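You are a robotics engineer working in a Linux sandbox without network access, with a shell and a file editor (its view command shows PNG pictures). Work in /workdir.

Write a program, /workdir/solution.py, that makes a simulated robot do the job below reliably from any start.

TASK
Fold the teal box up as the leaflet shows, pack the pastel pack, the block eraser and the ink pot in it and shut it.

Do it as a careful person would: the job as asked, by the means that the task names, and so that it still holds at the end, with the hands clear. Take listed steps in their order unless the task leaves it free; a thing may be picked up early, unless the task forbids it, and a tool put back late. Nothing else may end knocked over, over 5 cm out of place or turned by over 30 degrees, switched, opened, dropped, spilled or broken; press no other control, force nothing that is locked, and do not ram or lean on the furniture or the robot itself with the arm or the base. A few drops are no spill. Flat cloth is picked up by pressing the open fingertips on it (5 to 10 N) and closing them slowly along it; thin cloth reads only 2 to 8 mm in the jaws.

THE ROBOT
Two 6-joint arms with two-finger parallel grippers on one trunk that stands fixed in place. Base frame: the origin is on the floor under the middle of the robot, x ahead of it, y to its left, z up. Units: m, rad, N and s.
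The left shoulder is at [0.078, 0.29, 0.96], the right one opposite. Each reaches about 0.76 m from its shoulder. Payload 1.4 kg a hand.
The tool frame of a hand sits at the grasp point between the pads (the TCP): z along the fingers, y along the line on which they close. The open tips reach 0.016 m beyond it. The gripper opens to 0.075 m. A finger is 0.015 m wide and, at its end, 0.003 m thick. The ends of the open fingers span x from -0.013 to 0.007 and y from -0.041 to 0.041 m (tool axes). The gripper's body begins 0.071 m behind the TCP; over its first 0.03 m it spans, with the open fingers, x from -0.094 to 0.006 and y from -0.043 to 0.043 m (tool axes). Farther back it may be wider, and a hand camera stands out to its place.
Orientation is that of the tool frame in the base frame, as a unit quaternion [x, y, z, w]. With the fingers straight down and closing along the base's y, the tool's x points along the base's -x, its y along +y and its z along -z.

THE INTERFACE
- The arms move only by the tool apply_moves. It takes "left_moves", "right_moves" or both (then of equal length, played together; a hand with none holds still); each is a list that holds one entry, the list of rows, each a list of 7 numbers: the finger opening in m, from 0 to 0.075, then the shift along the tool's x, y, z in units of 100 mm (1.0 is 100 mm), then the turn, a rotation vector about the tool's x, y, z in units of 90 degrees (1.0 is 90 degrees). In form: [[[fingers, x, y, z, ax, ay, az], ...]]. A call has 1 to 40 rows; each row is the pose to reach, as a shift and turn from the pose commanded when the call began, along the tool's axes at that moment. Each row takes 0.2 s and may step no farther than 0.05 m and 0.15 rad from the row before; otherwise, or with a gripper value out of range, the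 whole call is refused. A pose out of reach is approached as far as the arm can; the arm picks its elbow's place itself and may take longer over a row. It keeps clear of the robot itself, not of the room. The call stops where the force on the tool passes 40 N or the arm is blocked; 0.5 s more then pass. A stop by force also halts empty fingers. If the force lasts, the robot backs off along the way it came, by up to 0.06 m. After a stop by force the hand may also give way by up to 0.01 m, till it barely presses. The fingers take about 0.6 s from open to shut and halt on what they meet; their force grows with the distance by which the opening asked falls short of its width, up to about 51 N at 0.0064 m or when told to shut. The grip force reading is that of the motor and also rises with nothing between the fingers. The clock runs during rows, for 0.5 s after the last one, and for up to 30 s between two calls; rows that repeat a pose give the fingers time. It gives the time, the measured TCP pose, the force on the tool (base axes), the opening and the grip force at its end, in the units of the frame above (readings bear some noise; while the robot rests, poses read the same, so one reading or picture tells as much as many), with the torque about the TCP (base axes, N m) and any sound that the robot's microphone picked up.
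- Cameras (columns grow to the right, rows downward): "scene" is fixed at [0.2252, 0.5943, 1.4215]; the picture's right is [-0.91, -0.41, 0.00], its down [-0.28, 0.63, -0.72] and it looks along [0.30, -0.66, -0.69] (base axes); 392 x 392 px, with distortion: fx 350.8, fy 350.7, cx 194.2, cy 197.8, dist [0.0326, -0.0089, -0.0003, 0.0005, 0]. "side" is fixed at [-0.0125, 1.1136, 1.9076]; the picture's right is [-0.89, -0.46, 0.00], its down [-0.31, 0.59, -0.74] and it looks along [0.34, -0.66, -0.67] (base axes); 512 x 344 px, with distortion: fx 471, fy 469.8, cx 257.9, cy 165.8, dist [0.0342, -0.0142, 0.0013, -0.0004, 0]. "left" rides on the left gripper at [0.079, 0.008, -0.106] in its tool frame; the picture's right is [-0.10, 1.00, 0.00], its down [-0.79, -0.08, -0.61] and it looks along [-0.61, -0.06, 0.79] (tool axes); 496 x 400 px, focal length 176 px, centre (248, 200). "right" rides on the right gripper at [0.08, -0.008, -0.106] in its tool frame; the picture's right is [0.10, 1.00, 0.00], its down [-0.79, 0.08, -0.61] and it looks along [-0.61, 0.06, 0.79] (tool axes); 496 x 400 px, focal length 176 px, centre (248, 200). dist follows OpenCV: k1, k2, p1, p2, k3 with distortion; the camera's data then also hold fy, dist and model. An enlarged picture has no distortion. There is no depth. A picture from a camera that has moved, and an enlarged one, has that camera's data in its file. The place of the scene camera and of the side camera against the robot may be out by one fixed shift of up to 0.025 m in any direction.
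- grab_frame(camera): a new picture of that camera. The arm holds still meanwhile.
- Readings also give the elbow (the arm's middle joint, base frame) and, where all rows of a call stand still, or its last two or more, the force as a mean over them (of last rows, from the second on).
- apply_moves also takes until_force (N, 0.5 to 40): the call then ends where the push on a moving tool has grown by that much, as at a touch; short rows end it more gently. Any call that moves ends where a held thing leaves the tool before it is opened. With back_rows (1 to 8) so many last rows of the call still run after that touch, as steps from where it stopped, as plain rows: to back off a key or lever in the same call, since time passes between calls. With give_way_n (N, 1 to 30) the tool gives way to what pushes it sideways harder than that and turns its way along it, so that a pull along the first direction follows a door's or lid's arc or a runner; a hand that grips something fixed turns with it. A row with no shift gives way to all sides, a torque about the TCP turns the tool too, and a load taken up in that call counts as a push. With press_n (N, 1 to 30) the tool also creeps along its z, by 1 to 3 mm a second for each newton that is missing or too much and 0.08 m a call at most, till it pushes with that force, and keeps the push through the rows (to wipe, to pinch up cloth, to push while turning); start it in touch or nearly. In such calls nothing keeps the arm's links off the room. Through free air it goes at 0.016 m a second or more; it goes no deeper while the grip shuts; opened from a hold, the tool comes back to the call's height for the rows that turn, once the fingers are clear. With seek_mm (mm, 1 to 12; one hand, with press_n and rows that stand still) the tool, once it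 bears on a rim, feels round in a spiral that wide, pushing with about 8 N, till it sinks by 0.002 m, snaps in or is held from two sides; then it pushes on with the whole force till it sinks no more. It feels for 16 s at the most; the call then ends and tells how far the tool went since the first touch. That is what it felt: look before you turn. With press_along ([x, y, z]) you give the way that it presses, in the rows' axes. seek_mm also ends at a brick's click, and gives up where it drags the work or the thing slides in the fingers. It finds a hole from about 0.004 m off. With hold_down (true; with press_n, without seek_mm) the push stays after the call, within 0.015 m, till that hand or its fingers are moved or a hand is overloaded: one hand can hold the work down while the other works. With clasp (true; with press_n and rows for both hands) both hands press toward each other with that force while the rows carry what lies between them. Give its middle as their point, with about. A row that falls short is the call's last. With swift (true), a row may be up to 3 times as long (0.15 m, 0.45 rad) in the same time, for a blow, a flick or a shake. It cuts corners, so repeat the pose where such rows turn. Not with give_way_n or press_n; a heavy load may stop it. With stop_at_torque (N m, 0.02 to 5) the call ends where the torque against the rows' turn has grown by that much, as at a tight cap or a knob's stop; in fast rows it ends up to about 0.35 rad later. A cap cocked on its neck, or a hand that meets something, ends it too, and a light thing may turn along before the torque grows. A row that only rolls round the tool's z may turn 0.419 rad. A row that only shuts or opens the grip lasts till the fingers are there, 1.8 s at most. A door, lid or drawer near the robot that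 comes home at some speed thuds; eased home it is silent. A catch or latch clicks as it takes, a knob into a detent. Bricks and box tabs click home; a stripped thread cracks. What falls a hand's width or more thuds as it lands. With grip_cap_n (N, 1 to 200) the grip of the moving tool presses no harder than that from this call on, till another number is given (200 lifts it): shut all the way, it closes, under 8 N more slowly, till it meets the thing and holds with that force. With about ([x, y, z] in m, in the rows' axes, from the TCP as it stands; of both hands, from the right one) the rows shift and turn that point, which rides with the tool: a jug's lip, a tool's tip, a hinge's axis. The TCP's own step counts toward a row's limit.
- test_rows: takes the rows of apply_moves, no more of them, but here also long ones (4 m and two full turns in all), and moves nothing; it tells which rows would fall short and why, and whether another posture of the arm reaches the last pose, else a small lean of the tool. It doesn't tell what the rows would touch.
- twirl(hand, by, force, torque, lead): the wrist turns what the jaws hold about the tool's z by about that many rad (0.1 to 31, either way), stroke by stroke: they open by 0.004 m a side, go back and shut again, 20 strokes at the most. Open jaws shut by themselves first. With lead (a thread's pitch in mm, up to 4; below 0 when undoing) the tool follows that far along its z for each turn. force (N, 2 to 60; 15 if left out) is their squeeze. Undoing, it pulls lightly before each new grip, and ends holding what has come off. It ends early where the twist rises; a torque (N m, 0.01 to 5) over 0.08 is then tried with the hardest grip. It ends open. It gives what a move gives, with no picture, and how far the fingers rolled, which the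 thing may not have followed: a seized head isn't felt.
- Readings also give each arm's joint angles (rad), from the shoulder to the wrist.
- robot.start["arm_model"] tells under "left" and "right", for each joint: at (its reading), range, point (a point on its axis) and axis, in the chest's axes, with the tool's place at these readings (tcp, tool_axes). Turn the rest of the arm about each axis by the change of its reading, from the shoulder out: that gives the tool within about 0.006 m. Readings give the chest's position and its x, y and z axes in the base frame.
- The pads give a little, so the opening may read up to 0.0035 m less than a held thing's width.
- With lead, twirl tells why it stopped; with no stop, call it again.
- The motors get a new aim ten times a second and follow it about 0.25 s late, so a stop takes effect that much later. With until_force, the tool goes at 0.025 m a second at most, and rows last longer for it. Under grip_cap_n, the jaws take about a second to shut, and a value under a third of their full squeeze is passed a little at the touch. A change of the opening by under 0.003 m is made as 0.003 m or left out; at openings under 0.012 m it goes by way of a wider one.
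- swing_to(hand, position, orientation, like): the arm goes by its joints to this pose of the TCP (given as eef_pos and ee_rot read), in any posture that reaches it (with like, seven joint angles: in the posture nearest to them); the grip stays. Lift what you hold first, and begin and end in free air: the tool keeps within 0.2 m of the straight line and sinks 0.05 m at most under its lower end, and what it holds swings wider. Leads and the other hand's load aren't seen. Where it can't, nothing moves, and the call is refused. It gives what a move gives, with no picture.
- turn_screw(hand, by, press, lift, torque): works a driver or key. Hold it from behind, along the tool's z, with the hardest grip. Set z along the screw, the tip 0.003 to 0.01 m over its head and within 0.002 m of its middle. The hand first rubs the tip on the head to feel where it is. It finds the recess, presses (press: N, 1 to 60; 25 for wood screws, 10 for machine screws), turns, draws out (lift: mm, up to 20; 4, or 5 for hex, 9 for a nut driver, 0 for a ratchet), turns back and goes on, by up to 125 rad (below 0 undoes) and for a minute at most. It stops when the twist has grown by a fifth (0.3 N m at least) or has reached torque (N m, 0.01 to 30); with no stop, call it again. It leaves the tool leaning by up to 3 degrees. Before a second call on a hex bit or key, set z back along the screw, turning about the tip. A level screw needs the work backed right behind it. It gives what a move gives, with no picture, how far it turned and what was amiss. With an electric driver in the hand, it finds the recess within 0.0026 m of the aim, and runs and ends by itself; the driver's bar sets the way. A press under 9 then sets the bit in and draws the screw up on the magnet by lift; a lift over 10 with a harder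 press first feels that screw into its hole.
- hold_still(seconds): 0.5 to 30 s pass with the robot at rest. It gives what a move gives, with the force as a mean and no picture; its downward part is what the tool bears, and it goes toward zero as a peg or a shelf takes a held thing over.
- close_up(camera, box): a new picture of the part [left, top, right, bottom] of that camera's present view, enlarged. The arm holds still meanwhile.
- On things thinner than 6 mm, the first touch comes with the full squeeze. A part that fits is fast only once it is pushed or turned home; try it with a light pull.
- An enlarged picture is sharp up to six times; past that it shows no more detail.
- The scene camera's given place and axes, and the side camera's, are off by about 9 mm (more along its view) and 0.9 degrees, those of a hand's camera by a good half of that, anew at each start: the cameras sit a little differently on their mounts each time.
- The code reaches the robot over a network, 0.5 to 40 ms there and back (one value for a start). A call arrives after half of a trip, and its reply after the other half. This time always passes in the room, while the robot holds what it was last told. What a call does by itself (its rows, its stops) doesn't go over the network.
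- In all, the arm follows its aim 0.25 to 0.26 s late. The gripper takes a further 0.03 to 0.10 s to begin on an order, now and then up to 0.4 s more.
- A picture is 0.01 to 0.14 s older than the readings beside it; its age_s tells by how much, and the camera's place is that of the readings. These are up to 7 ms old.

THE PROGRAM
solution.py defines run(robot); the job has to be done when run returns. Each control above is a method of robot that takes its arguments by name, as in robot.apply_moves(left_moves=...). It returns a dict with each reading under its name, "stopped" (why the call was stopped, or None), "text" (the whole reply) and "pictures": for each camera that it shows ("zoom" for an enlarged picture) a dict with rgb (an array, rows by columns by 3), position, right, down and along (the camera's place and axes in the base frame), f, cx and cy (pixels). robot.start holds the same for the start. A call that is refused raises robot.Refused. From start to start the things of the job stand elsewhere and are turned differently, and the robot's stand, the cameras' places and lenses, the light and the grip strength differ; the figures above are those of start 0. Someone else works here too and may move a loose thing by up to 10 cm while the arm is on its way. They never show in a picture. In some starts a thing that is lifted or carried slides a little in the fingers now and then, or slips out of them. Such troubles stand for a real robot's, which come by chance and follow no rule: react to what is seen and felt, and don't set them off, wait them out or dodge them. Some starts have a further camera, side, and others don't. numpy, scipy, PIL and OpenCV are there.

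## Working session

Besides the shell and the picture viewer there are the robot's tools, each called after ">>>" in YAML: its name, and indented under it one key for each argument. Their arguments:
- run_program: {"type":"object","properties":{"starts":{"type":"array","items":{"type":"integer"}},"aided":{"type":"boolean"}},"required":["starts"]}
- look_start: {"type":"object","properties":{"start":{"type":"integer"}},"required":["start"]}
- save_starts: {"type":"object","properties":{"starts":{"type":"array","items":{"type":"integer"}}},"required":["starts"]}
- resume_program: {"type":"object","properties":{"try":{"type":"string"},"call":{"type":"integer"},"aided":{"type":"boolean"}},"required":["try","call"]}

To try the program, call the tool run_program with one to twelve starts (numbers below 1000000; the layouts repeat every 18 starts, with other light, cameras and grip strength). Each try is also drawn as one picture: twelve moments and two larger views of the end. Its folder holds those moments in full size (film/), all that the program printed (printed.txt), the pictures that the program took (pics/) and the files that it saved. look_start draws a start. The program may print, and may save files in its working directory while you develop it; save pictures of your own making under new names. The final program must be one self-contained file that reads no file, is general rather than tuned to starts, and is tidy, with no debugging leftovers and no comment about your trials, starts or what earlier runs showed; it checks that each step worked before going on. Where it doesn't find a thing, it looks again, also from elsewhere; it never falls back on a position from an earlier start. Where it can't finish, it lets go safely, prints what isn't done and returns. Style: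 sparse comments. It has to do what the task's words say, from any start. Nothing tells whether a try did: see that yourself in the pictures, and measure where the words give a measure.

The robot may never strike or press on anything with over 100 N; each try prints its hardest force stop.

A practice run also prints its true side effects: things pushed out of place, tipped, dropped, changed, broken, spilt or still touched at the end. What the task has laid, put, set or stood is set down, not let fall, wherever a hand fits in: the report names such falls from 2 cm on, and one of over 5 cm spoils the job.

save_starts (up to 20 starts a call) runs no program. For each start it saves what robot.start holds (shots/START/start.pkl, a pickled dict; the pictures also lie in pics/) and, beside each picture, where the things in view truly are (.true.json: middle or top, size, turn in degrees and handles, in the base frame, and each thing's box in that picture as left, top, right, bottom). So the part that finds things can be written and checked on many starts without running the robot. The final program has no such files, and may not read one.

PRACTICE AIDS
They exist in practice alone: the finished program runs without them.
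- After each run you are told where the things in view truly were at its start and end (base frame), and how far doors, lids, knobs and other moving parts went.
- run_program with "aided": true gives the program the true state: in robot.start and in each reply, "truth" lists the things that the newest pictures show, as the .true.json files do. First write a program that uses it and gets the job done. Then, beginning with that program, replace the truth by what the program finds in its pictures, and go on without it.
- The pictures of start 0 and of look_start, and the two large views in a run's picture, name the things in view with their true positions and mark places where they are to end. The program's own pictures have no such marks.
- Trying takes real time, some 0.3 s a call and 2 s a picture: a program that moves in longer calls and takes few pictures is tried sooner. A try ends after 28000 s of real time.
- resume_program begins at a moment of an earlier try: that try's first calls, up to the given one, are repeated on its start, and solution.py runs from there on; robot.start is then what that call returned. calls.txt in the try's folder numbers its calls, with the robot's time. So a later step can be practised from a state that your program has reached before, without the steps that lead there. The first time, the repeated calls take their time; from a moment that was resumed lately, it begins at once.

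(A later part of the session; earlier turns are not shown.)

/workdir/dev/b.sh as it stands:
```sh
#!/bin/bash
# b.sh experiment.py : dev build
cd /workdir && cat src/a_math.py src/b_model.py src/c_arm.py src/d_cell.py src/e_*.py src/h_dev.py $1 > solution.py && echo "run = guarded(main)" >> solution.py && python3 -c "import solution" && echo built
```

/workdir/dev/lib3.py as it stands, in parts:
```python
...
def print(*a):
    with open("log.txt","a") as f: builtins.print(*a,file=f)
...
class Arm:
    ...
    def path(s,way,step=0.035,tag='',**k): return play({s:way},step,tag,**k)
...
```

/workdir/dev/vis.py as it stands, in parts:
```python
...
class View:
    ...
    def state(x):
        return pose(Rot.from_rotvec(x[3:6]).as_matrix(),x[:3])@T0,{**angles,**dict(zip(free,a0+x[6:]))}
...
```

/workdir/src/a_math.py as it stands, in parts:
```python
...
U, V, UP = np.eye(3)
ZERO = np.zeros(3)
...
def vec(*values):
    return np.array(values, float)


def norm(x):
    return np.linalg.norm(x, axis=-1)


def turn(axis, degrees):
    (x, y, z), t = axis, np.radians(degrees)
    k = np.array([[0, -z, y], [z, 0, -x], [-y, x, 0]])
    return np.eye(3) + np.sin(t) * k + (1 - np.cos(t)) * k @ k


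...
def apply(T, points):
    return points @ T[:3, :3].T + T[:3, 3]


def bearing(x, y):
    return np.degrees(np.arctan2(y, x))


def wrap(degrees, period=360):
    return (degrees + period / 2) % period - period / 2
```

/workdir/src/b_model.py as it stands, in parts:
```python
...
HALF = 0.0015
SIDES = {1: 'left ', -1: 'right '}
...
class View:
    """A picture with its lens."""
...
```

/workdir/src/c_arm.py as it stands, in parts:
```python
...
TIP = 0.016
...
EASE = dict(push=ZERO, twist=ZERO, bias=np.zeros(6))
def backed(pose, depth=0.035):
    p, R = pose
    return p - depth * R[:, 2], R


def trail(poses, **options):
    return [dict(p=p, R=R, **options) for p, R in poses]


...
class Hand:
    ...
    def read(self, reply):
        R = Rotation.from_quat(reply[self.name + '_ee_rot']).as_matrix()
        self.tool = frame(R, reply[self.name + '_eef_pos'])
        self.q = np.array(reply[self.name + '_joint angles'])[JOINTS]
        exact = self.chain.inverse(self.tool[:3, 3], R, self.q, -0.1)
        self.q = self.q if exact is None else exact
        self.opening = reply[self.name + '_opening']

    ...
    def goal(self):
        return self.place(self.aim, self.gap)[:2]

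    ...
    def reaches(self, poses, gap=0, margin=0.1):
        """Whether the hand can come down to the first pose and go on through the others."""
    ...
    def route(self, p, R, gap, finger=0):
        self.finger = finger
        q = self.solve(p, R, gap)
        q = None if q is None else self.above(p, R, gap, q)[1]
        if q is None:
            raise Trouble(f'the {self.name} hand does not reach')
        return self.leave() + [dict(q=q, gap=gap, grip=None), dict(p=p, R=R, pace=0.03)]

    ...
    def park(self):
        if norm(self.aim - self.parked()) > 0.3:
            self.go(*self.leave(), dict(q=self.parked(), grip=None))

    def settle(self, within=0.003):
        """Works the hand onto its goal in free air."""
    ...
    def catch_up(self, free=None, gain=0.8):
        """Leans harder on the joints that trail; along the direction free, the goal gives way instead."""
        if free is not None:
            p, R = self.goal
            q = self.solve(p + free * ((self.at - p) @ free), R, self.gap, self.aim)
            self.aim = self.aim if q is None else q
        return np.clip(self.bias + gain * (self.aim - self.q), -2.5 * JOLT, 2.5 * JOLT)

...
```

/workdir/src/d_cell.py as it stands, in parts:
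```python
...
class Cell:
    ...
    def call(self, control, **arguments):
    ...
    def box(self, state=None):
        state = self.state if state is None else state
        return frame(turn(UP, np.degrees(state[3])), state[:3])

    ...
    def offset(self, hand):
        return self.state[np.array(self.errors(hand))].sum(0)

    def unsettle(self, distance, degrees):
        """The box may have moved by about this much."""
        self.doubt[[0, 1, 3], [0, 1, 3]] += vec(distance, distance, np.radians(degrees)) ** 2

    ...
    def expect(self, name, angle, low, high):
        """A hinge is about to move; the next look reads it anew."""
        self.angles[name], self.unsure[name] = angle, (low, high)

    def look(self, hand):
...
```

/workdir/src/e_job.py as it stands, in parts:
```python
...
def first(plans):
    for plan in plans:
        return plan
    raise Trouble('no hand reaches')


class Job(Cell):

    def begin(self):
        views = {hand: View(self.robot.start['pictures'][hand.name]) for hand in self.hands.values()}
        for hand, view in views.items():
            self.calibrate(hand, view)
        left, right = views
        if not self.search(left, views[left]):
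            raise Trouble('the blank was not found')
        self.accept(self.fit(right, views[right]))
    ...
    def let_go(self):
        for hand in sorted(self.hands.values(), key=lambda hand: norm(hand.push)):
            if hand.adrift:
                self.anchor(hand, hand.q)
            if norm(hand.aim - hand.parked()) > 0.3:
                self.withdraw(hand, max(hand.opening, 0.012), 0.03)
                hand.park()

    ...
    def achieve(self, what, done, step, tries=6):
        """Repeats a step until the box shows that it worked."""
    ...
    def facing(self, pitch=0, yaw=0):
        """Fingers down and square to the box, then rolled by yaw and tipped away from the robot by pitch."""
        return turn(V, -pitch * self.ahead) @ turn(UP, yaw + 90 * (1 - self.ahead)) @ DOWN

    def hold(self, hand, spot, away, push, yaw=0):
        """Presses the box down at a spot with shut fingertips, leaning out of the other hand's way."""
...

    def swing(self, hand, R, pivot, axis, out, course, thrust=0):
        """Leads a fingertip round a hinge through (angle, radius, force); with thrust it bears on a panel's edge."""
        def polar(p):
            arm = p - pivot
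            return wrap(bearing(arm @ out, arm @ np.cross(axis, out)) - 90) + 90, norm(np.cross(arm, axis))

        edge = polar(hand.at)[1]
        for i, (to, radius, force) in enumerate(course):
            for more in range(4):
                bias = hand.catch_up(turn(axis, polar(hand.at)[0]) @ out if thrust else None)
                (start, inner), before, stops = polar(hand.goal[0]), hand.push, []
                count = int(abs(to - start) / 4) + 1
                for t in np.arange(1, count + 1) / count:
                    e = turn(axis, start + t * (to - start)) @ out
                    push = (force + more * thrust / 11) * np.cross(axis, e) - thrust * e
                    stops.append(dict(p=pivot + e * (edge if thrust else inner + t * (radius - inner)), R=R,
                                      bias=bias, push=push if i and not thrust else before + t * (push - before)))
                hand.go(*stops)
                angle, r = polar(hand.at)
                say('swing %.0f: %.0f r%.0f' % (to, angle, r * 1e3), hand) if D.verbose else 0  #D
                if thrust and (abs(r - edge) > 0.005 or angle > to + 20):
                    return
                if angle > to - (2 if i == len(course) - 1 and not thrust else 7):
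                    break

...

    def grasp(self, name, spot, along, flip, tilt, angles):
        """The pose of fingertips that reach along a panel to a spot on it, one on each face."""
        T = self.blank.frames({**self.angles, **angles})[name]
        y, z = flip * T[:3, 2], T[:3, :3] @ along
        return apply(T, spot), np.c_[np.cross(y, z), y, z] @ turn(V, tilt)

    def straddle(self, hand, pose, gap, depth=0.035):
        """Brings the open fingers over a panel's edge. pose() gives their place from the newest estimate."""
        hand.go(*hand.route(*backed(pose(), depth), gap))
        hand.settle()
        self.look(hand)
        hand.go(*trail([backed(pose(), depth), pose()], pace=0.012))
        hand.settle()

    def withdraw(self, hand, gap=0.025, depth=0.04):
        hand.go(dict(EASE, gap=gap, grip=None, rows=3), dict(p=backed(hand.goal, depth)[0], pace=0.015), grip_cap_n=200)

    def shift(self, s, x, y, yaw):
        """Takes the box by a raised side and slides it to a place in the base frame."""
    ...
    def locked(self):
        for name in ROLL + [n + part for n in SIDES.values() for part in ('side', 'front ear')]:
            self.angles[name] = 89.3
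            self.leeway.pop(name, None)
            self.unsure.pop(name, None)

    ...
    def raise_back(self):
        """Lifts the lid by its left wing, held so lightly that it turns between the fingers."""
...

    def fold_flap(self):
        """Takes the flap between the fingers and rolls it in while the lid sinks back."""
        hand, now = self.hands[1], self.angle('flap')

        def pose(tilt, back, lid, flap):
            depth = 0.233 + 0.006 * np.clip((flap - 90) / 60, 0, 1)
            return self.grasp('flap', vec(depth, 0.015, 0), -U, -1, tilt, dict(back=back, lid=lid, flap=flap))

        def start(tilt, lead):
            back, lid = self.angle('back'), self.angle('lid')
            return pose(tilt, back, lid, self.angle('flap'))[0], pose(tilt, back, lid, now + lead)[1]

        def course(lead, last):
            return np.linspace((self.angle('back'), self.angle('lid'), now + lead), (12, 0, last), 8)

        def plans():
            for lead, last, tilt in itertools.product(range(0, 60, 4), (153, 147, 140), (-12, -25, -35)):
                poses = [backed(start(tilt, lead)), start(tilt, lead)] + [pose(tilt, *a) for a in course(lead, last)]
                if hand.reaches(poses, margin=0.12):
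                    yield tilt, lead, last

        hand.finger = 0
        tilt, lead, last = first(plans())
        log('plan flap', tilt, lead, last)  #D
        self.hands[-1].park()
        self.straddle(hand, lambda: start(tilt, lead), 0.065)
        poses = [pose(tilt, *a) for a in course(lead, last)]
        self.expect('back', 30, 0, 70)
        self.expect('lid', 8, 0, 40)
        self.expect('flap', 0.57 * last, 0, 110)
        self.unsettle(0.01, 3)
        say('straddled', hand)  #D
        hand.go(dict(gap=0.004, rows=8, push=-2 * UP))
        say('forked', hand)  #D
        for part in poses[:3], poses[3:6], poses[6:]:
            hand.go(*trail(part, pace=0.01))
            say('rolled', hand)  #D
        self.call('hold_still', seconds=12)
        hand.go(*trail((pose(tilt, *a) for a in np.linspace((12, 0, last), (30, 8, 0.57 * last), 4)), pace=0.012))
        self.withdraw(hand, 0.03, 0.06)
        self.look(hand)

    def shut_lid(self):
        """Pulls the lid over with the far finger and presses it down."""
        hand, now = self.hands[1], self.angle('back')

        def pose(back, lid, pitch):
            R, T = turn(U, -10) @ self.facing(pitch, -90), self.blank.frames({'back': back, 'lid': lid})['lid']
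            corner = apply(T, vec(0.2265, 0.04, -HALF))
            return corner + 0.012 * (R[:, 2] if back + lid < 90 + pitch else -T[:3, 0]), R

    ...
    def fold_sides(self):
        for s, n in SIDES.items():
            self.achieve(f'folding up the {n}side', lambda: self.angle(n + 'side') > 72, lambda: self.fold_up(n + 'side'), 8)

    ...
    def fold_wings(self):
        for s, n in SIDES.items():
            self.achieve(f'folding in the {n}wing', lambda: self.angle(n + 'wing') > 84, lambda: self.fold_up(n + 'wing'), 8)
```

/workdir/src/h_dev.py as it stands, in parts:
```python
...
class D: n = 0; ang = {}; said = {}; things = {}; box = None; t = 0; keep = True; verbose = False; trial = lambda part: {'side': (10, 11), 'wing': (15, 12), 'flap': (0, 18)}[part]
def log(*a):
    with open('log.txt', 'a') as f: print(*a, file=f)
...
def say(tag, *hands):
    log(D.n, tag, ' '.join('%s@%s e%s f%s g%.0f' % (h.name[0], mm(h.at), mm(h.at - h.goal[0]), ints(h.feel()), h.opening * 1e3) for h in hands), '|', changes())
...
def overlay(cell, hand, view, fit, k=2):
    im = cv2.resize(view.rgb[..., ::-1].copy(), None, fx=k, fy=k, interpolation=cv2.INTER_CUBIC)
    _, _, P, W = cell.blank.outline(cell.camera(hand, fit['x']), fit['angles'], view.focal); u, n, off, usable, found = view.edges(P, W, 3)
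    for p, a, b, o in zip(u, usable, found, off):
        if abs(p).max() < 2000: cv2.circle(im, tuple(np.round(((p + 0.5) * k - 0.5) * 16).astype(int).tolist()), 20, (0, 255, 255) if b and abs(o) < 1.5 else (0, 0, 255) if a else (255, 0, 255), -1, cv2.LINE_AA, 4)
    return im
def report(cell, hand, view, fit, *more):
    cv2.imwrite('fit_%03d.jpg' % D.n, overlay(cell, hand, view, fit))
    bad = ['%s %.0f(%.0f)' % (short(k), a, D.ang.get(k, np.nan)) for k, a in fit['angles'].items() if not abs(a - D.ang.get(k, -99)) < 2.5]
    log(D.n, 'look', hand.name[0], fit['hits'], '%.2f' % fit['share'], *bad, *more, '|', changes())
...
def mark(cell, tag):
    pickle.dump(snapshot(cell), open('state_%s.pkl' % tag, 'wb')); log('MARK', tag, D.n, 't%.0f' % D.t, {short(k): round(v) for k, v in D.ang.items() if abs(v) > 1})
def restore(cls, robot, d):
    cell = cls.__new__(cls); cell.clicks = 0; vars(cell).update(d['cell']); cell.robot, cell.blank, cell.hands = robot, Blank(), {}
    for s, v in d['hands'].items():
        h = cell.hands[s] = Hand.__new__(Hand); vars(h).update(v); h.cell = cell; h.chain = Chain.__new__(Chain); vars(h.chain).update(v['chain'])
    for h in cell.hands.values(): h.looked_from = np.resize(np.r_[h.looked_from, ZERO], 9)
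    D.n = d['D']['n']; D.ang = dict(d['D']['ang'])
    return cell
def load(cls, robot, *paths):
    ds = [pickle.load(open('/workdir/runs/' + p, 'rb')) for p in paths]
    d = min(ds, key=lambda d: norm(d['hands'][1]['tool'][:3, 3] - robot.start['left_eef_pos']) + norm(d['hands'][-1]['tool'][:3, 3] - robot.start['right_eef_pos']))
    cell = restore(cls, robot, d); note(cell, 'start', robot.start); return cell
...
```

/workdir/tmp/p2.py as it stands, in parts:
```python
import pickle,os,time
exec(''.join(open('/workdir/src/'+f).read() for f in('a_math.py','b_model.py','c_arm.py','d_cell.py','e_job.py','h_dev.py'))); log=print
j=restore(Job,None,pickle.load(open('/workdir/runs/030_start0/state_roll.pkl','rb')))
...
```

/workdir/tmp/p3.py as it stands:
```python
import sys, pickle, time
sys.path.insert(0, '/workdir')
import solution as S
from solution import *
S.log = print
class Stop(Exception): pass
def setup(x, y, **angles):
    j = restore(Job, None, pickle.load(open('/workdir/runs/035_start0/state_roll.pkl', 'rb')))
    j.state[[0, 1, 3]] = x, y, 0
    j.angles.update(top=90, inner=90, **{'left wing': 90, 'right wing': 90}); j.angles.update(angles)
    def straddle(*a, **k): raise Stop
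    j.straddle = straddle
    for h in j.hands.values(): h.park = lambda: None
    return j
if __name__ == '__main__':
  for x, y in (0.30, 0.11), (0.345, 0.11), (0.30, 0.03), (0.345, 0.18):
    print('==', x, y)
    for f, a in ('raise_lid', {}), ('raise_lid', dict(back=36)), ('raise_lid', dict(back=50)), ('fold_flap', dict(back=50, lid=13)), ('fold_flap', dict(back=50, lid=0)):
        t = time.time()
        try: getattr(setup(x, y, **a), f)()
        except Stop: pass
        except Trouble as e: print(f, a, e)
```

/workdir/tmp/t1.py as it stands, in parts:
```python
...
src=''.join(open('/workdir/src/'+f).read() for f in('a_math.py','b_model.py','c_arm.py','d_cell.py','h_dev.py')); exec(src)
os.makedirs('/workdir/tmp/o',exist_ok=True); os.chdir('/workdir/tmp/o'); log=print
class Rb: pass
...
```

```bash
cd /workdir; grep -v settle runs/040_start0/log.txt | cut -c1-130 | head -75
```

```text
189 look l 150 0.84 RBE 87(84) LBE 87(84) top 89(80) inner 89(99) | box 0.357 0.118 3 t0 top 80 front 89 inner 99 LFE 90 RFE 90 LS
190 hold l@159,44,-2 e-6,-1,-5 f0,-4,-21 g0 | 
lift right wing 15 12 pitch 18
194 look r 100 0.93 RBE 87(84) LBE 87(84) top 89(80) inner 89(99) | 
195 edge r@166,-123,1 e-4,5,1 f1,11,0 g41 | 
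196 swing 10: 19 r25 r@167,-121,10 e-3,1,4 f1,13,-1 g41 | RW 12
   >> 197 stopped in row 3 (right hand): the arm was blocked; the commanded pose is now the measured one
197 !! wing: a move was cut short  | RW 0
205 look l 209 0.87 RBE 87(84) LBE 87(84) top 89(80) inner 89(99) RW 20(0) | 
211 look l 139 0.80 RBE 88(84) LBE 88(84) top 89(80) inner 89(99) | 
212 hold l@163,46,-4 e-2,1,-7 f-1,-4,-21 g0 | 
lift right wing 20 0 pitch 18
214 swing 35: 75 r24 r@181,-103,24 e11,14,9 f0,0,2 g40 | 
215 swing 75: 95 r29 r@169,-95,30 e-1,9,6 f0,1,-1 g40 | 
216 swing 110: 117 r15 r@163,-90,15 e-7,-1,-9 f0,0,-1 g40 | 
217 swing 154: 175 r9 r@165,-88,2 e-5,-12,-10 f0,0,-1 g40 | 
218 swing 160: 170 r15 r@169,-83,4 e-1,-8,-6 f0,1,-1 g40 | 
218 over r@169,-83,4 e-1,-8,-6 f0,1,-1 g40 | 
221 look l 127 0.88 RBE 88(84) LBE 88(84) top 89(80) inner 89(99) | 
lift right wing 15 12 pitch 18
226 look r 93 0.93 RBE 88(84) LBE 88(84) top 89(80) inner 89(99) | 
227 edge r@166,-124,1 e-4,3,1 f1,11,0 g41 | 
228 swing 10: 148 r74 r@165,-34,41 e-5,90,34 f0,0,2 g40 | 
230 look l 131 0.88 RBE 87(84) LBE 88(84) top 89(80) inner 89(99) | 
lift right wing 15 12 pitch 21
235 look r 98 0.93 RBE 87(84) LBE 88(84) top 89(80) inner 89(99) | 
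236 edge r@166,-123,2 e-4,4,2 f0,11,0 g41 | 
237 swing 10: 146 r80 r@167,-30,46 e-3,93,40 f0,0,2 g40 | 
239 look l 129 0.87 RBE 87(84) LBE 88(84) top 89(80) inner 89(99) | 
lift right wing 15 12 pitch 21
242 look r 102 0.92 RBE 87(84) LBE 88(84) top 89(80) inner 89(99) | 
243 edge r@163,-122,2 e-7,5,2 f1,12,-1 g41 | 
244 swing 10: 11 r25 r@164,-122,7 e-6,0,1 f2,13,-2 g41 | RW 5
245 swing 22: 17 r25 r@165,-121,9 e-5,0,-2 f3,13,-3 g41 | box 0.359 0.119 3 t0 RW 9
246 swing 34: 18 r25 r@165,-120,9 e-5,-2,-7 f2,12,-6 g41 | box 0.359 0.119 4 t0 RW 11
247 swing 34: 144 r80 r@172,-32,49 e2,86,33 f2,2,-2 g40 | RW 0
249 look l 129 0.86 RBE 87(84) LBE 88(84) top 89(80) inner 89(99) | 
lift right wing 15 12 pitch 21
252 look r 93 0.84 RBE 87(84) LBE 88(84) top 89(80) inner 89(99) | 
253 edge r@166,-122,1 e-4,6,1 f1,11,-1 g41 | 
254 swing 10: 18 r25 r@167,-121,9 e-3,1,3 f2,13,-1 g41 | RW 11
255 swing 22: 18 r24 r@167,-120,9 e-3,0,-2 f2,13,-2 g41 | 
256 swing 34: 16 r25 r@167,-121,8 e-3,-3,-7 f2,12,-5 g41 | 
257 swing 34: 19 r24 r@167,-120,9 e-3,-3,-6 f2,13,-2 g41 | RW 13
258 swing 34: 20 r24 r@167,-120,10 e-3,-2,-6 f2,13,0 g41 | 
259 swing 34: 22 r24 r@167,-119,10 e-3,-2,-5 f1,14,2 g41 | 
260 swing 44: 9 r24 r@167,-121,5 e-3,-6,-13 f0,11,0 g41 | RW 8
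261 swing 44: 9 r24 r@167,-121,5 e-3,-6,-14 f0,11,3 g41 | RW 6
262 swing 44: 11 r24 r@167,-120,6 e-3,-6,-13 f0,12,3 g41 | 
263 swing 44: 12 r23 r@167,-120,6 e-3,-5,-12 f0,13,4 g41 | 
265 look l 129 0.85 LBE 88(84) top 89(80) inner 89(99) | RW 1
lift right wing 15 12 pitch 21
268 look r 93 0.84 LBE 88(84) top 89(80) inner 89(99) | 
269 edge r@166,-122,1 e-4,6,1 f1,11,0 g41 | 
270 swing 10: 146 r82 r@170,-29,47 e0,92,42 f1,0,1 g40 | 
272 look l 128 0.86 RBE 87(84) LBE 88(84) top 89(80) inner 89(99) | 
lift right wing 15 12 pitch 21
276 look r 94 0.85 RBE 87(84) LBE 88(84) top 89(80) inner 89(99) | 
277 edge r@166,-122,1 e-4,6,1 f1,11,0 g41 | 
278 swing 10: 18 r24 r@167,-120,9 e-3,1,3 f2,13,-1 g41 | RW 10
279 swing 22: 21 r24 r@167,-120,10 e-3,0,0 f2,13,-3 g41 | RW 13
280 swing 34: 149 r75 r@163,-33,40 e-7,84,25 f2,1,-3 g40 | RW 0
282 look l 129 0.87 RBE 87(84) LBE 88(84) top 89(80) inner 89(99) | 
TROUBLE wing failed 282 
```

```bash
cd /workdir
for r in 024 025 026 027 029; do for d in runs/${r}_start*; do echo "== $d"; grep -E "edge|look .*[LR]S|over " $d/log.txt | cut -c1-90 | head -14; done; done | head -90
```

```text
== runs/024_start0
15 t22 edge l at[ -1 141   0] e[-1 -4  0] f[ 0 -9  0] op41.2 | 
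30 look l 104 0.90 at [-3 81 23] e [-1  0 -2] box 0.417 0.098 3 LS 100(8) | 
46 t71 edge r at[  -1 -138    0] e[-1  7  0] f[0 9 0] op40.6 | 
51 look r 61 0.50 at [  -1 -137    5] e [-1  0 -4] box 0.417 0.099 3 RS 136(6) | 
55 look r 205 0.94 at [   5 -126   85] e [ 4 -2 -1] box 0.417 0.099 3 RS 7(0) | RS 0
== runs/024_start17
14 t22 edge l at[  0 140   0] e[ 0 -5  0] f[ 0 -9  0] op40.8 | 
26 look l 85 0.79 at [ 2 82 26] e [0 1 0] box 0.381 0.122 16 LS 160(7) | 
30 look l 223 0.91 at [  4 118  91] e [ 6 -3  1] box 0.380 0.123 16 LS -7(7) | 
33 look l 202 0.74 at [ 3 42 26] e [0 1 1] box 0.381 0.123 15 LS -6(7) | 
37 look r 146 0.72 at [ -12 -150   17] e [-1 -1 -2] box 0.384 0.128 15 LS -6(7) | 
39 t66 edge r at[  -2 -139    3] e[-2  6  3] f[ 0  9 -1] op40.6 | 
80 look r 45 0.34 at [   0 -137   13] e [-1 -2 -5] box 0.384 0.128 15 LS -6(7) RS 137(12) 
84 look r 192 0.75 at [   7 -124   90] e [ 7 -1  1] box 0.385 0.129 15 LS -6(7) | RS 0
== runs/025_start0
14 edge l@5,141,0 e5,0,0 f0,-11,1 g41 | 
32 look r 163 0.89 | LFE -1 LS 80 LBE -1
43 edge r@-3,-139,2 e-3,2,2 f0,11,-1 g41 | 
64 look l 151 0.88 | RFE -1 RS 80 RBE -1
== runs/025_start17
9 edge l@0,140,0 e0,-1,0 f0,-11,0 g41 | 
15 look r 177 0.86 | LS 22
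22 look r 136 0.89 LS 143(129) | 
26 look r 161 0.88 LS 82(78) | LS 78
37 edge r@-1,-140,1 e-1,1,1 f0,11,1 g41 | 
44 look l 153 0.91 LS 82(78) RS 51(54) | RS 54
52 look l 113 0.89 LS 82(78) | 
56 look l 148 0.91 LS 82(78) RS 84(80) | RS 80
== runs/026_start0
69 look l 168 0.84 | box 0.411 0.104 5 t0 LFE -1 RFE -1 LS 80 RS 80 LBE -1 RBE -1
90 look r 163 0.85 RS 63(80) RBE 23(86) | RS 80 RBE 86
94 look r 120 0.85 RS 65(80) RBE 23(86) | 
104 look r 165 0.89 | RS 70 RBE 91
== runs/027_start0
16 look r 191 0.89 | LS 14
26 look r 152 0.87 LS 82(78) | LS 78
49 look l 181 0.94 LS 81(78) | RS 10
60 look l 169 0.90 LS 82(78) RS 82(80) | RS 80
== runs/027_start15
16 look r 183 0.87 | LS 9
26 look r 152 0.86 | LFE -1 LS 80 LBE -1
48 look l 158 0.88 LS 83(80) | RS 11
60 look l 156 0.95 LS 84(80) RS 82(79) | RS 79
65 look l 188 0.77 RS 82(79) | 
70 look l 187 0.77 LS 75(78) | box 0.380 0.107 1 t0 LS 78
== runs/029_start0
19 look r 192 0.88 | LS 16
29 look r 155 0.91 LS 82(80) | LS 80
47 look l 175 0.91 LS 82(80) | RS 10
59 look l 177 0.96 LS 83(80) RS 82(80) | RS 80
86 look r 281 0.87 | RS 78 RBE 84
95 look r 215 0.88 | RFE 87 RS 77
120 look l 194 0.85 | LS 79 LBE 84
141 look l 269 0.88 | LFE 86 LS 76
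153 look r 192 0.80 | box 0.355 0.112 3 t0 front 31 RS 78
173 look l 145 0.62 LS 75(69) RFE 87(93) LFE 86(92) front 44(47) top 57(76) inner 98(2) | 
== runs/029_start15
17 look r 182 0.88 | LS 10
27 look r 150 0.85 LS 83(79) | LS 79
37 look r 179 0.89 LS 82(79) | 
51 look l 162 0.91 LS 84(79) | box 0.399 0.131 11 t0 RS 8
54 look r 167 0.86 LS 84(79) | 
64 look l 155 0.91 LS 84(79) | RS 45
76 look l 150 0.91 LS 84(79) RS 83(80) | box 0.399 0.130 10 t0 RS 80
80 look l 183 0.79 RS 82(80) | 
86 look l 197 0.78 LS 76(79) | box 0.363 0.106 1 t0
99 look r 324 0.82 | RS 79 RBE 86
108 look r 236 0.85 | RFE 86 RS 76
131 look l 224 0.89 | LS 79 LBE 85
139 look l 296 0.86 RS 80(76) | LFE 50 LS 77
144 look l 276 0.92 RS 80(76) | 
```

```bash
cd /workdir; python3 - <<'E'
p='/workdir/src/e_job.py'; s=open(p).read()
a=s.index('    def swing(self'); b=s.index('    def grasp(self')
new='''    def pry(self, hand, hinge, thrust=11.5):
        """Bears on a flat panel's edge and lifts it by friction, a few degrees at a time."""
        (angle, edge), force = hinge.polar(hand.at), 3
        to = angle
        for _ in range(9):
            to, before, e = max(to, angle + 11), angle, hinge.radial(angle + 3)
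            hand.go(dict(p=hinge.at(to, edge), push=force * np.cross(hinge.axis, e) - thrust * e, rows=3))
            angle, radius = hinge.polar(hand.at)
            say('pry %.0f: %.0f r%.0f F%.1f' % (to, angle, radius * 1e3, force), hand) if D.verbose else 0  #D
            if abs(radius - edge) > 0.005 or angle > 40:
                return
            force += 1.2 * (angle < before + 4)

    def sweep(self, hand, hinge, radius, course, force):
        """Leads a fingertip round a hinge through these angles, against a panel's face."""
        for to in course:
            for _ in range(4):
                bias, start = hand.catch_up(), hinge.polar(hand.goal[0])[0]
                hand.go(*(dict(p=hinge.at(a, radius), bias=bias, push=force * np.cross(hinge.axis, hinge.radial(a)))
                          for a in np.linspace(start, to, int(abs(to - start) / 4) + 2)[1:]))
                if hinge.polar(hand.at)[0] > to - (2 if to == course[-1] else 7):
                    break

    def fold_up(self, s, part):
        """Lifts a flat side or wing by its edge; once it stands off the table, gets under it and bends it well over."""
        name, out = SIDES[s] + part, s * V
        worker, holder = self.hands[s * self.ahead], self.hands[-s * self.ahead]
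        u, v, width, last = (0, 0.1015, 0.0435, 131) if part == 'side' else (0.162, 0.097, 0.0345, 158)
        hinge, now, radius = Hinge(vec(u, s * v, HALF), s * U, out), self.angle(name), width - 0.0105
        self.hold(holder, vec(u, -s * 0.045, 2 * HALF), -out, 5 * out - 22 * UP)
        worker.finger = worker.side
        places = [hinge.at(*place) for place in ((0, 0.06), (45, 0.085), (150, 0.035), (90, 0.06))]
        options = (turn(hinge.axis, -10 if now < 7 else -20) @ self.facing(pitch) for pitch in range(0, 50, 3))
        R = first(R for R in options if worker.reaches([(p, R) for p in places], 0.04, 0.2))
        log('lift', name, 'pitch %.0f' % np.degrees(np.arcsin(R[0, 2])))  #D
        if now < 7:
            edge = hinge.at(0, width) - HALF * UP
            worker.go(*worker.route(edge + 0.01 * out + 0.02 * UP, R, 0.04, worker.side))
            worker.settle()
            self.look(worker)
            self.expect(name, 12, 0, 110)
            worker.go(dict(p=edge + 0.008 * out, R=R, pace=0.01), dict(push=-5 * UP, rows=2),
                      dict(p=edge - 0.004 * out, pace=0.004), dict(push=-5 * UP - 11.5 * out, rows=3),
                      dict(push=-11.5 * out))
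            say('edge', worker) if D.verbose else 0  #D
            self.pry(worker, hinge)
            worker.go(dict(push=ZERO), dict(EASE, p=edge + 0.007 * out + 0.055 * UP, pace=0.01))
        else:
            start = max(0, now - 35)
            self.expect(name, 0.58 * last, 0, 115)
            worker.go(*worker.route(hinge.at(0, width + 0.016) + 0.04 * UP, R, 0.04, worker.side),
                      dict(p=hinge.at(start, width + 0.013), push=-2 * UP * (start == 0), pace=0.015),
                      dict(p=hinge.at(start, radius + 0.003), pace=0.006), dict(push=-2.5 * out))
            self.sweep(worker, hinge, radius, [a for a in (35, 75, 110, last - 6, last) if a > start + 15], 2.5)
            say('over', worker)  #D
            self.call('hold_still', seconds=12)
            worker.go(EASE, dict(p=hinge.at(70, 0.06), pace=0.01))
        self.look(holder)

'''
s=s[:a]+new+s[b:]
s=s.replace("lambda: self.fold_up(n + 'side'), 8)","lambda: self.fold_up(s, 'side'), 8)").replace("lambda: self.fold_up(n + 'wing'), 8)","lambda: self.fold_up(s, 'wing'), 8)")
s=s.replace('''class Job(Cell):
''','''class Hinge:
    """Places round a crease, by angle from the flat panel and radius."""

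    def __init__(self, pivot, axis, out):
        self.pivot, self.axis, self.out = pivot, axis, out

    def radial(self, angle):
        return turn(self.axis, angle) @ self.out

    def at(self, angle, radius):
        return self.pivot + radius * self.radial(angle)

    def polar(self, p):
        arm = p - self.pivot
        return wrap(bearing(arm @ self.out, arm @ self.radial(90)) - 90) + 90, norm(np.cross(arm, self.axis))


class Job(Cell):
''')
open(p,'w').write(s)
E
cat > dev/x5.py <<'E'
def main(robot):
    j = load(Job, robot, '037_start0/state_front.pkl')
    j.locked()
    j.shift(1, 0.305, 0.11, 0)
    D.verbose = True
    for s in -1, 1:
        j.achieve('wing', lambda: j.angle(SIDES[s] + 'wing') > 86, lambda: j.fold_up(s, 'wing'), 6)
    D.verbose = False
    for h in j.hands.values(): h.park()
    mark(j, 'wings')
    j.raise_back()
    mark(j, 'lid')
    j.fold_flap()
    mark(j, 'flap')
    j.shut_lid()
    j.let_go()
    j.call('hold_still', seconds=10)
    mark(j, 'shut')
E
dev/b.sh dev/x5.py; cat > tmp/p8.py <<'E'
from p3 import *
for x, y in (0.305, 0.11), :
    print('==', x, y)
    for f, back in ('raise_back', 0), ('fold_flap', 45), ('shut_lid', 30):
        j = setup(x, y, back=back)
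        j.hold = lambda *a: None
        def go(*a, **k): raise Stop
        for h in j.hands.values(): h.go = go
        try: getattr(j, f)()
        except Stop: print(f, 'ok')
        except Trouble as e: print(f, e)
E
cd tmp; time python3 p8.py
```

```text
built
== 0.305 0.11
plan back (5, 44)
raise_back ok
plan flap -35 36 140
fold_flap ok
shut_lid ok
real	0m1.190s
user	0m1.363s
sys	0m0.032s
```

```bash
cd /workdir; python3 - <<'E'
p='/workdir/src/e_job.py'; s=open(p).read()
a=s.index('    def fold_flap(self'); b=s.index('    def shut_lid(self')
new='''    def fold_flap(self):
        """Takes the flap between the fingers and rolls it in while the lid sinks and the box slides back."""
        hand, now = self.hands[1], self.angle('flap')

        def pose(tilt, back, lid, flap, slide=0):
            depth = 0.233 + 0.006 * np.clip((flap - 90) / 60, 0, 1)
            p, R = self.grasp('flap', vec(depth, 0.015, 0), -U, -1, tilt, dict(back=back, lid=lid, flap=flap))
            return p + slide * U, R

        def start(tilt, lead):
            back, lid = self.angle('back'), self.angle('lid')
            return pose(tilt, back, lid, self.angle('flap'))[0], pose(tilt, back, lid, now + lead)[1]

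        def course(lead, last, slide):
            return np.linspace((self.angle('back'), self.angle('lid'), now + lead, 0), (12, 0, last, slide), 8)

        def plans():
            for lead, last, tilt in itertools.product(range(0, 60, 4), (153, 147), (-12, -25)):
                poses = [backed(start(tilt, lead)), start(tilt, lead)]
                if hand.reaches(poses, margin=0.12):
                    for slide in 0, 0.03, 0.06:
                        if hand.reaches(poses + [pose(tilt, *a) for a in course(lead, last, slide)], margin=0.12):
                            yield tilt, lead, last, slide

        hand.finger = 0
        tilt, lead, last, slide = first(plans())
        log('plan flap', tilt, lead, last, slide)  #D
        self.hands[-1].park()
        self.straddle(hand, lambda: start(tilt, lead), 0.065)
        poses = [pose(tilt, *a) for a in course(lead, last, slide)]
        self.expect('back', 30, 0, 70)
        self.expect('lid', 8, 0, 40)
        self.expect('flap', 0.57 * last, 0, 110)
        say('straddled', hand)  #D
        hand.go(dict(gap=0.004, rows=8, push=-2 * UP))
        say('forked', hand)  #D
        for part in poses[:3], poses[3:6], poses[6:]:
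            hand.go(*trail(part, pace=0.01))
            say('rolled', hand)  #D
        self.call('hold_still', seconds=12)
        hand.go(*trail((pose(tilt, *a, slide) for a in np.linspace((12, 0, last), (30, 0, 0.57 * last), 4)), pace=0.012))
        self.withdraw(hand, 0.03, 0.06)
        self.state[:3] = apply(self.box(), slide * U)
        self.unsettle(0.015, 3)
        self.look(hand)

'''
s=s[:a]+new+s[b:]
open(p,'w').write(s)
E
dev/b.sh dev/x5.py; cd tmp; time python3 p8.py
```

```text
built
== 0.305 0.11
plan back (5, 44)
raise_back ok
plan flap -25 40 147 0.03
fold_flap ok
shut_lid ok
real	0m0.846s
user	0m1.020s
sys	0m0.032s
```

>>> resume_program:
  try: "037_start0"
  call: 187
  aided: true

```text
start 0: the program ran to its end; ended at 565 s after 90 calls; force stops 0; side effects: kit box is still touched; picture: runs/041_start0/film.png
truly, at the start (base frame, m): teal box middle [0.411, 0.104, 0.741], turned -85.0 degrees; pastel pack middle [0.433, -0.11, 0.748], turned -36.0 degrees; teal box inside top [0.413, 0.104, 0.743], turned -85.0 degrees; block eraser middle [0.319, -0.12, 0.748], turned 38.0 degrees; ink pot middle [0.638, -0.056, 0.755], turned 167.0 degrees; teal box wall top middle [0.301, 0.094, 0.741], turned to -0.0 degrees (shut 90.0, open 0.0); teal box front wall middle [0.326, 0.096, 0.741], turned to -0.0 degrees (shut 90.0, open 0.0); teal box inner wall middle [0.276, 0.092, 0.741], turned to 0.0 degrees (shut 90.0, open 0.0); teal box left front ear middle [0.313, 0.219, 0.741], turned to -0.0 degrees (shut 90.0, open 0.0); teal box right front ear middle [0.334, -0.026, 0.741], turned to -0.0 degrees (shut 90.0, open 0.0); teal box left side middle [0.4, 0.227, 0.741], turned to 0.0 degrees (shut 90.0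, open 0.0); teal box right side middle [0.422, -0.019, 0.741], turned to 0.0 degrees (shut 90.0, open 0.0); teal box back wall middle [0.496, 0.111, 0.741], turned to -0.0 degrees (shut 90.0, open 0.0); teal box left back ear middle [0.485, 0.234, 0.741], turned to 0.0 degrees (shut 90.0, open 0.0); teal box right back ear middle [0.506, -0.011, 0.741], turned to 0.0 degrees (shut 90.0, open 0.0); teal box lid middle [0.577, 0.118, 0.741], turned to -0.0 degrees (shut 90.0, open 0.0)
truly, at the end (base frame, m): teal box middle [0.289, 0.122, 0.741], turned -84.0 degrees; pastel pack middle [0.433, -0.11, 0.748], turned -36.0 degrees; teal box inside top [0.291, 0.122, 0.743], turned -84.0 degrees; block eraser middle [0.319, -0.12, 0.748], turned 38.0 degrees; ink pot middle [0.638, -0.056, 0.755], turned 167.0 degrees; teal box right side middle [0.3, 0.021, 0.763], turned to 89.2 degrees (shut 90.0, open 0.0); teal box inner wall middle [0.233, 0.116, 0.765], turned to 98.9 degrees (shut 90.0, open 0.0); teal box front wall middle [0.225, 0.115, 0.763], turned to 89.4 degrees (shut 90.0, open 0.0); teal box left lid wing middle [0.413, 0.233, 0.821], turned to 90.7 degrees (shut 90.0, open 0.0); teal box wall top middle [0.229, 0.115, 0.785], turned to 80.0 degrees (shut 90.0, open 0.0); teal box right back ear middle [0.36, 0.052, 0.763], turned to 86.5 degrees (shut 90.0, open 0.0); teal box left back ear middle [0.343, 0.206, 0.763], turned to 87.2 degrees (shut 90.0, open 0.0); teal box lid middle [0.431, 0.137, 0.807], turned to 0.2 degrees (shut 90.0, open 0.0); teal box back wall middle [0.37, 0.131, 0.755], turned to 39.7 degrees (shut 90.0, open 0.0); teal box lid flap middle [0.489, 0.143, 0.856], turned to 0.1 degrees (shut 90.0, open 0.0); teal box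 left side middle [0.279, 0.223, 0.763], turned to 89.1 degrees (shut 90.0, open 0.0)
truly, parts that move: teal box wall top turns from 90 (shut) to 0 (open) degrees: -0 at the start, -0 to 80 on the way, 80 at the end; teal box front wall turns from 90 (shut) to 0 (open) degrees: -0 at the start, -0 to 89.4 on the way, 89.4 at the end; teal box inner wall turns from 90 (shut) to 0 (open) degrees: 0 at the start, 0 to 98.9 on the way, 98.9 at the end; teal box left front ear turns from 90 (shut) to 0 (open) degrees: -0 at the start, -0 to -0 on the way, -0 at the end; teal box right front ear turns from 90 (shut) to 0 (open) degrees: -0 at the start, -0 to -0 on the way, -0 at the end; teal box left side turns from 90 (shut) to 0 (open) degrees: 0 at the start, 0 to 89.1 on the way, 89.1 at the end; teal box right side turns from 90 (shut) to 0 (open) degrees: 0 at the start, 0 to 89.3 on the way, 89.2 at the end; teal box back wall turns from 90 (shut) to 0 (open) degrees: -0 at the start, -0.1 to 79.9 on the way, 39.7 at the end
```

```bash
cd /workdir; grep -v settle runs/041_start0/log.txt | sed 's/ top 89(80) inner 89(99)//' | cut -c1-150 | head -85
```

```text
191 look l 178 0.68 | box 0.357 0.118 3 t0 top 80 front 89 inner 99 LFE 90 RFE 90 LS 89 RS 89 LBE 84 RBE 84
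198 look l 178 0.68 | box 0.296 0.119 3 t0
203 look l 176 0.91 | 
204 hold l@160,44,-1 e-2,-1,-4 f0,-4,-19 g0 | 
lift right wing pitch 9
207 look r 113 0.93 | 
208 edge r@159,-123,0 e-3,5,0 f1,11,0 g41 | 
209 pry 8: 9 r26 F3.0 r@159,-122,5 e-3,0,0 f1,12,2 g41 | RW 8
210 pry 20: 17 r26 F3.0 r@159,-121,9 e-3,0,-1 f0,12,1 g41 | RW 12
211 pry 28: 17 r26 F3.0 r@159,-121,9 e-3,-1,-4 f0,12,-1 g41 | 
212 pry 28: 18 r26 F4.2 r@159,-121,9 e-3,-2,-4 f0,12,0 g41 | 
213 pry 29: 26 r26 F5.4 r@159,-120,13 e-3,0,-1 f1,13,1 g41 | RW 18
214 pry 37: 26 r26 F5.4 r@159,-120,13 e-3,-2,-5 f0,13,-1 g41 | 
215 pry 37: 30 r26 F6.6 r@159,-119,14 e-3,-2,-3 f0,13,0 g41 | RW 21
216 pry 41: 150 r87 F7.8 r@161,-22,45 e-1,95,27 f0,0,2 g40 | RW 8
218 look l 143 0.89 | 
lift right wing pitch 0
225 over r@163,-64,5 e1,10,-5 f1,0,-1 g40 | RW 172
228 look l 132 0.84 | RW 103
234 look r 151 0.90 | 
235 hold r@156,-47,-5 e-6,-2,-8 f0,4,-20 g0 | 
lift left wing pitch 0
240 look l 136 0.91 | 
241 edge l@163,125,-2 e1,-2,-2 f0,-11,2 g41 | 
242 pry 4: 13 r28 F3.0 l@163,124,8 e1,-2,4 f0,-11,3 g41 | LW 17
243 pry 24: 18 r27 F3.0 l@163,123,10 e1,0,-3 f0,-12,2 g41 | LW 21
244 pry 29: 26 r28 F3.0 l@163,122,14 e1,0,-2 f0,-12,1 g41 | LW 27
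245 pry 37: 28 r28 F3.0 l@163,121,15 e1,1,-4 f0,-12,0 g41 | LW 29
246 pry 39: 45 r28 F4.2 l@163,117,21 e1,-3,2 f0,-12,-2 g41 | LW 43
248 look r 129 0.93 | LW 31
lift left wing pitch 0
257 over l@162,72,11 e0,-3,0 f1,-1,-3 g40 | LW 154
260 look r 126 0.90 | LW 94
MARK wings 262 t528 {'top': 80, 'front': 89, 'inner': 99, 'LFE': 90, 'RFE': 90, 'LS': 89, 'RS': 89, 'LBE': 84, 'RBE': 84, 'LW': 94, 'RW': 103}
265 look r 205 0.83 | 
266 hold r@-37,-62,1 e-3,-4,-2 f0,0,-20 g0 | 
plan back (5, 44)
270 look l 141 0.83 | 
273 raised l@35,106,96 e-6,9,-5 f-2,-1,0 g3 | box 0.285 0.124 8 t0 back 80 LBE 89 RBE 89 lid 2 LW 88
277 look l 116 0.53 LW 87(91) | box 0.289 0.122 6 t0 back 40 LBE 87 RBE 86 lid 0 LW 91
TROUBLE the box is not seen where it should be 277 
```

View /workdir/runs/041_start0/fit_277.jpg

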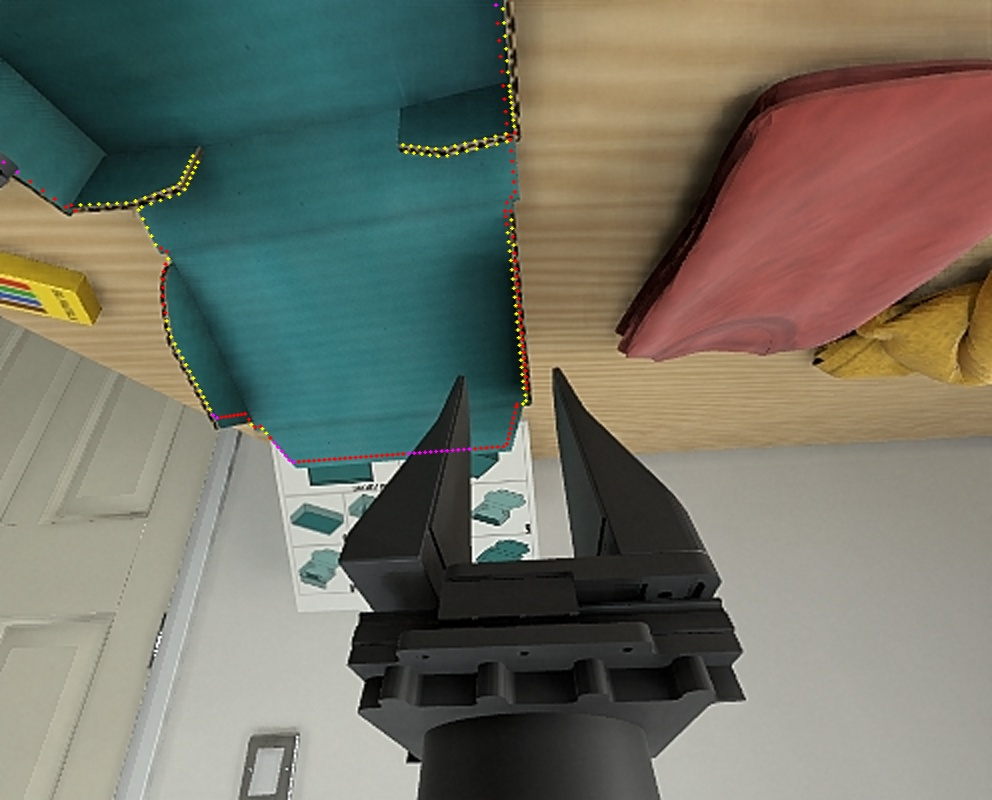

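```bash
cd /workdir; cat > tmp/refit2.py <<'E'
import sys,pickle,os,time
exec(''.join(open('/workdir/src/'+f).read() for f in('a_math.py','b_model.py','c_arm.py','d_cell.py','h_dev.py')))
f=os.path.abspath(sys.argv[1]); os.chdir('/workdir/tmp/o'); log=print
d=pickle.load(open(f,'rb')); c=restore(Cell,None,d['state']); D.ang=d['truth']; D.said=dict(D.ang)
v=View(dict(rgb=d['rgb'],f=d['f'],cx=d['c'][0]+.5,cy=d['c'][1]+.5,right=U,down=V,along=UP,position=ZERO)); h=c.hands[d['hand']]
print(c.unsure, c.leeway, {k: round(a) for k,a in c.angles.items()})
c.angles.update(d['truth']); c.unsure={}; c.leeway={k:1 for k in c.angles}
c.unsettle(0.005,2)
fit=c.fit(h,v); report(c,h,v,fit); print(fit['x'][:4], np.degrees(fit['x'][4:]-c.offset(h)))
im=overlay(c,h,v,fit,4); cv2.imwrite('/workdir/tmp/a.png', im[150:1050,100:1200])
E
python3 tmp/refit2.py runs/041_start0/look_277.pkl
```

```text
{'back': (0, 65), 'left wing': (75, 110)} {'right back ear': np.float64(2.0), 'left back ear': np.float64(2.0), 'right wing': np.float64(2.0), 'left wing': np.float64(2.0)} {'left side': 89, 'right side': 89, 'right back ear': 85, 'right front ear': 89, 'left back ear': 84, 'left front ear': 89, 'front': 89, 'top': 89, 'inner': 89, 'right wing': 103, 'left wing': 92, 'back': 45}
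277 look l 124 0.63 | 
[0.301 0.115 0.738 0.077] [ 0.008  0.13  -0.105 -0.219 -0.27   0.102]
```

View /workdir/tmp/a.png

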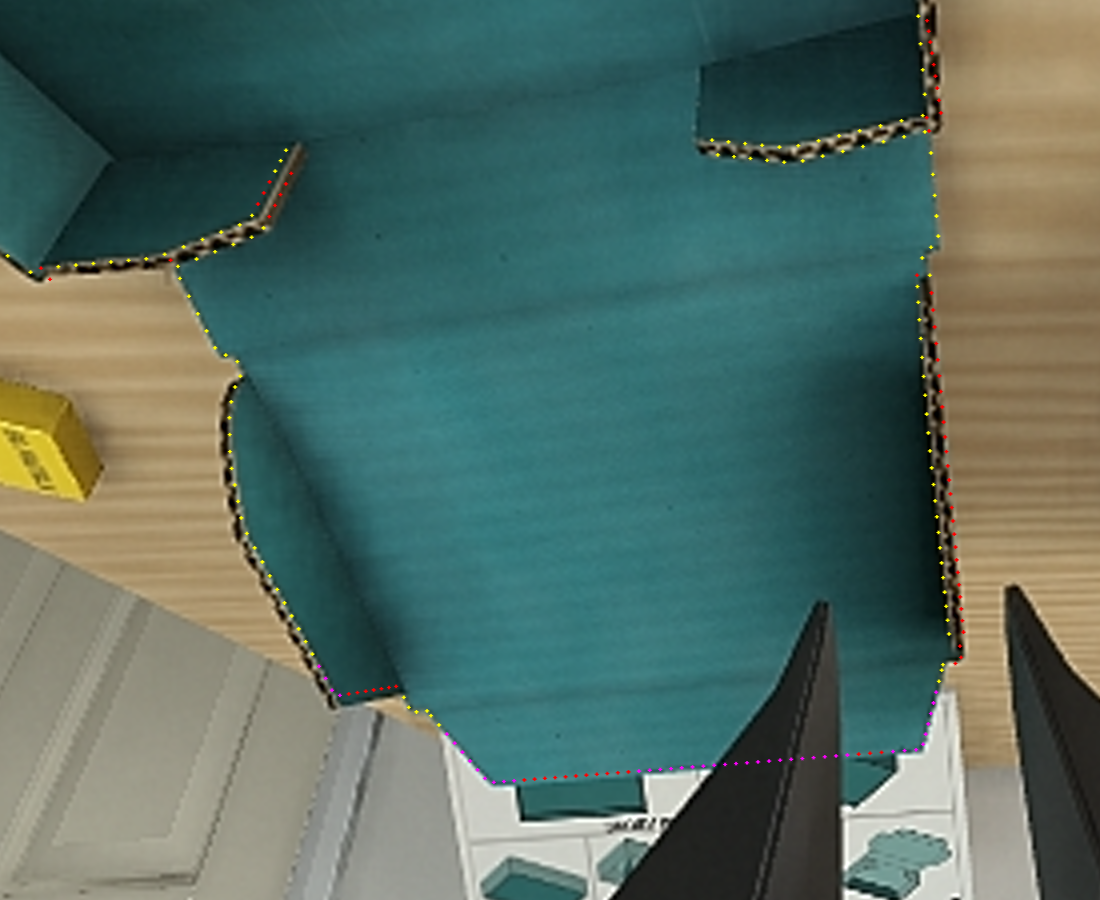

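```bash
cd /workdir; sed -i 's/im\[150:1050,100:1200\]/im[int(sys.argv[2]):int(sys.argv[3]),int(sys.argv[4]):int(sys.argv[5])]/' tmp/refit2.py; python3 tmp/refit2.py runs/041_start0/look_207.pkl 300 1100 300 1500
```

```text
{} {'right back ear': np.float64(2.0), 'left back ear': np.float64(2.0)} {'left side': 89, 'right side': 89, 'right back ear': 84, 'right front ear': 89, 'left back ear': 83, 'left front ear': 89, 'front': 89, 'top': 89, 'inner': 89}
207 look r 115 0.96 | 
[0.308 0.112 0.738 0.016] [-0.013  0.299  0.144 -0.123 -0.169 -0.213]
```

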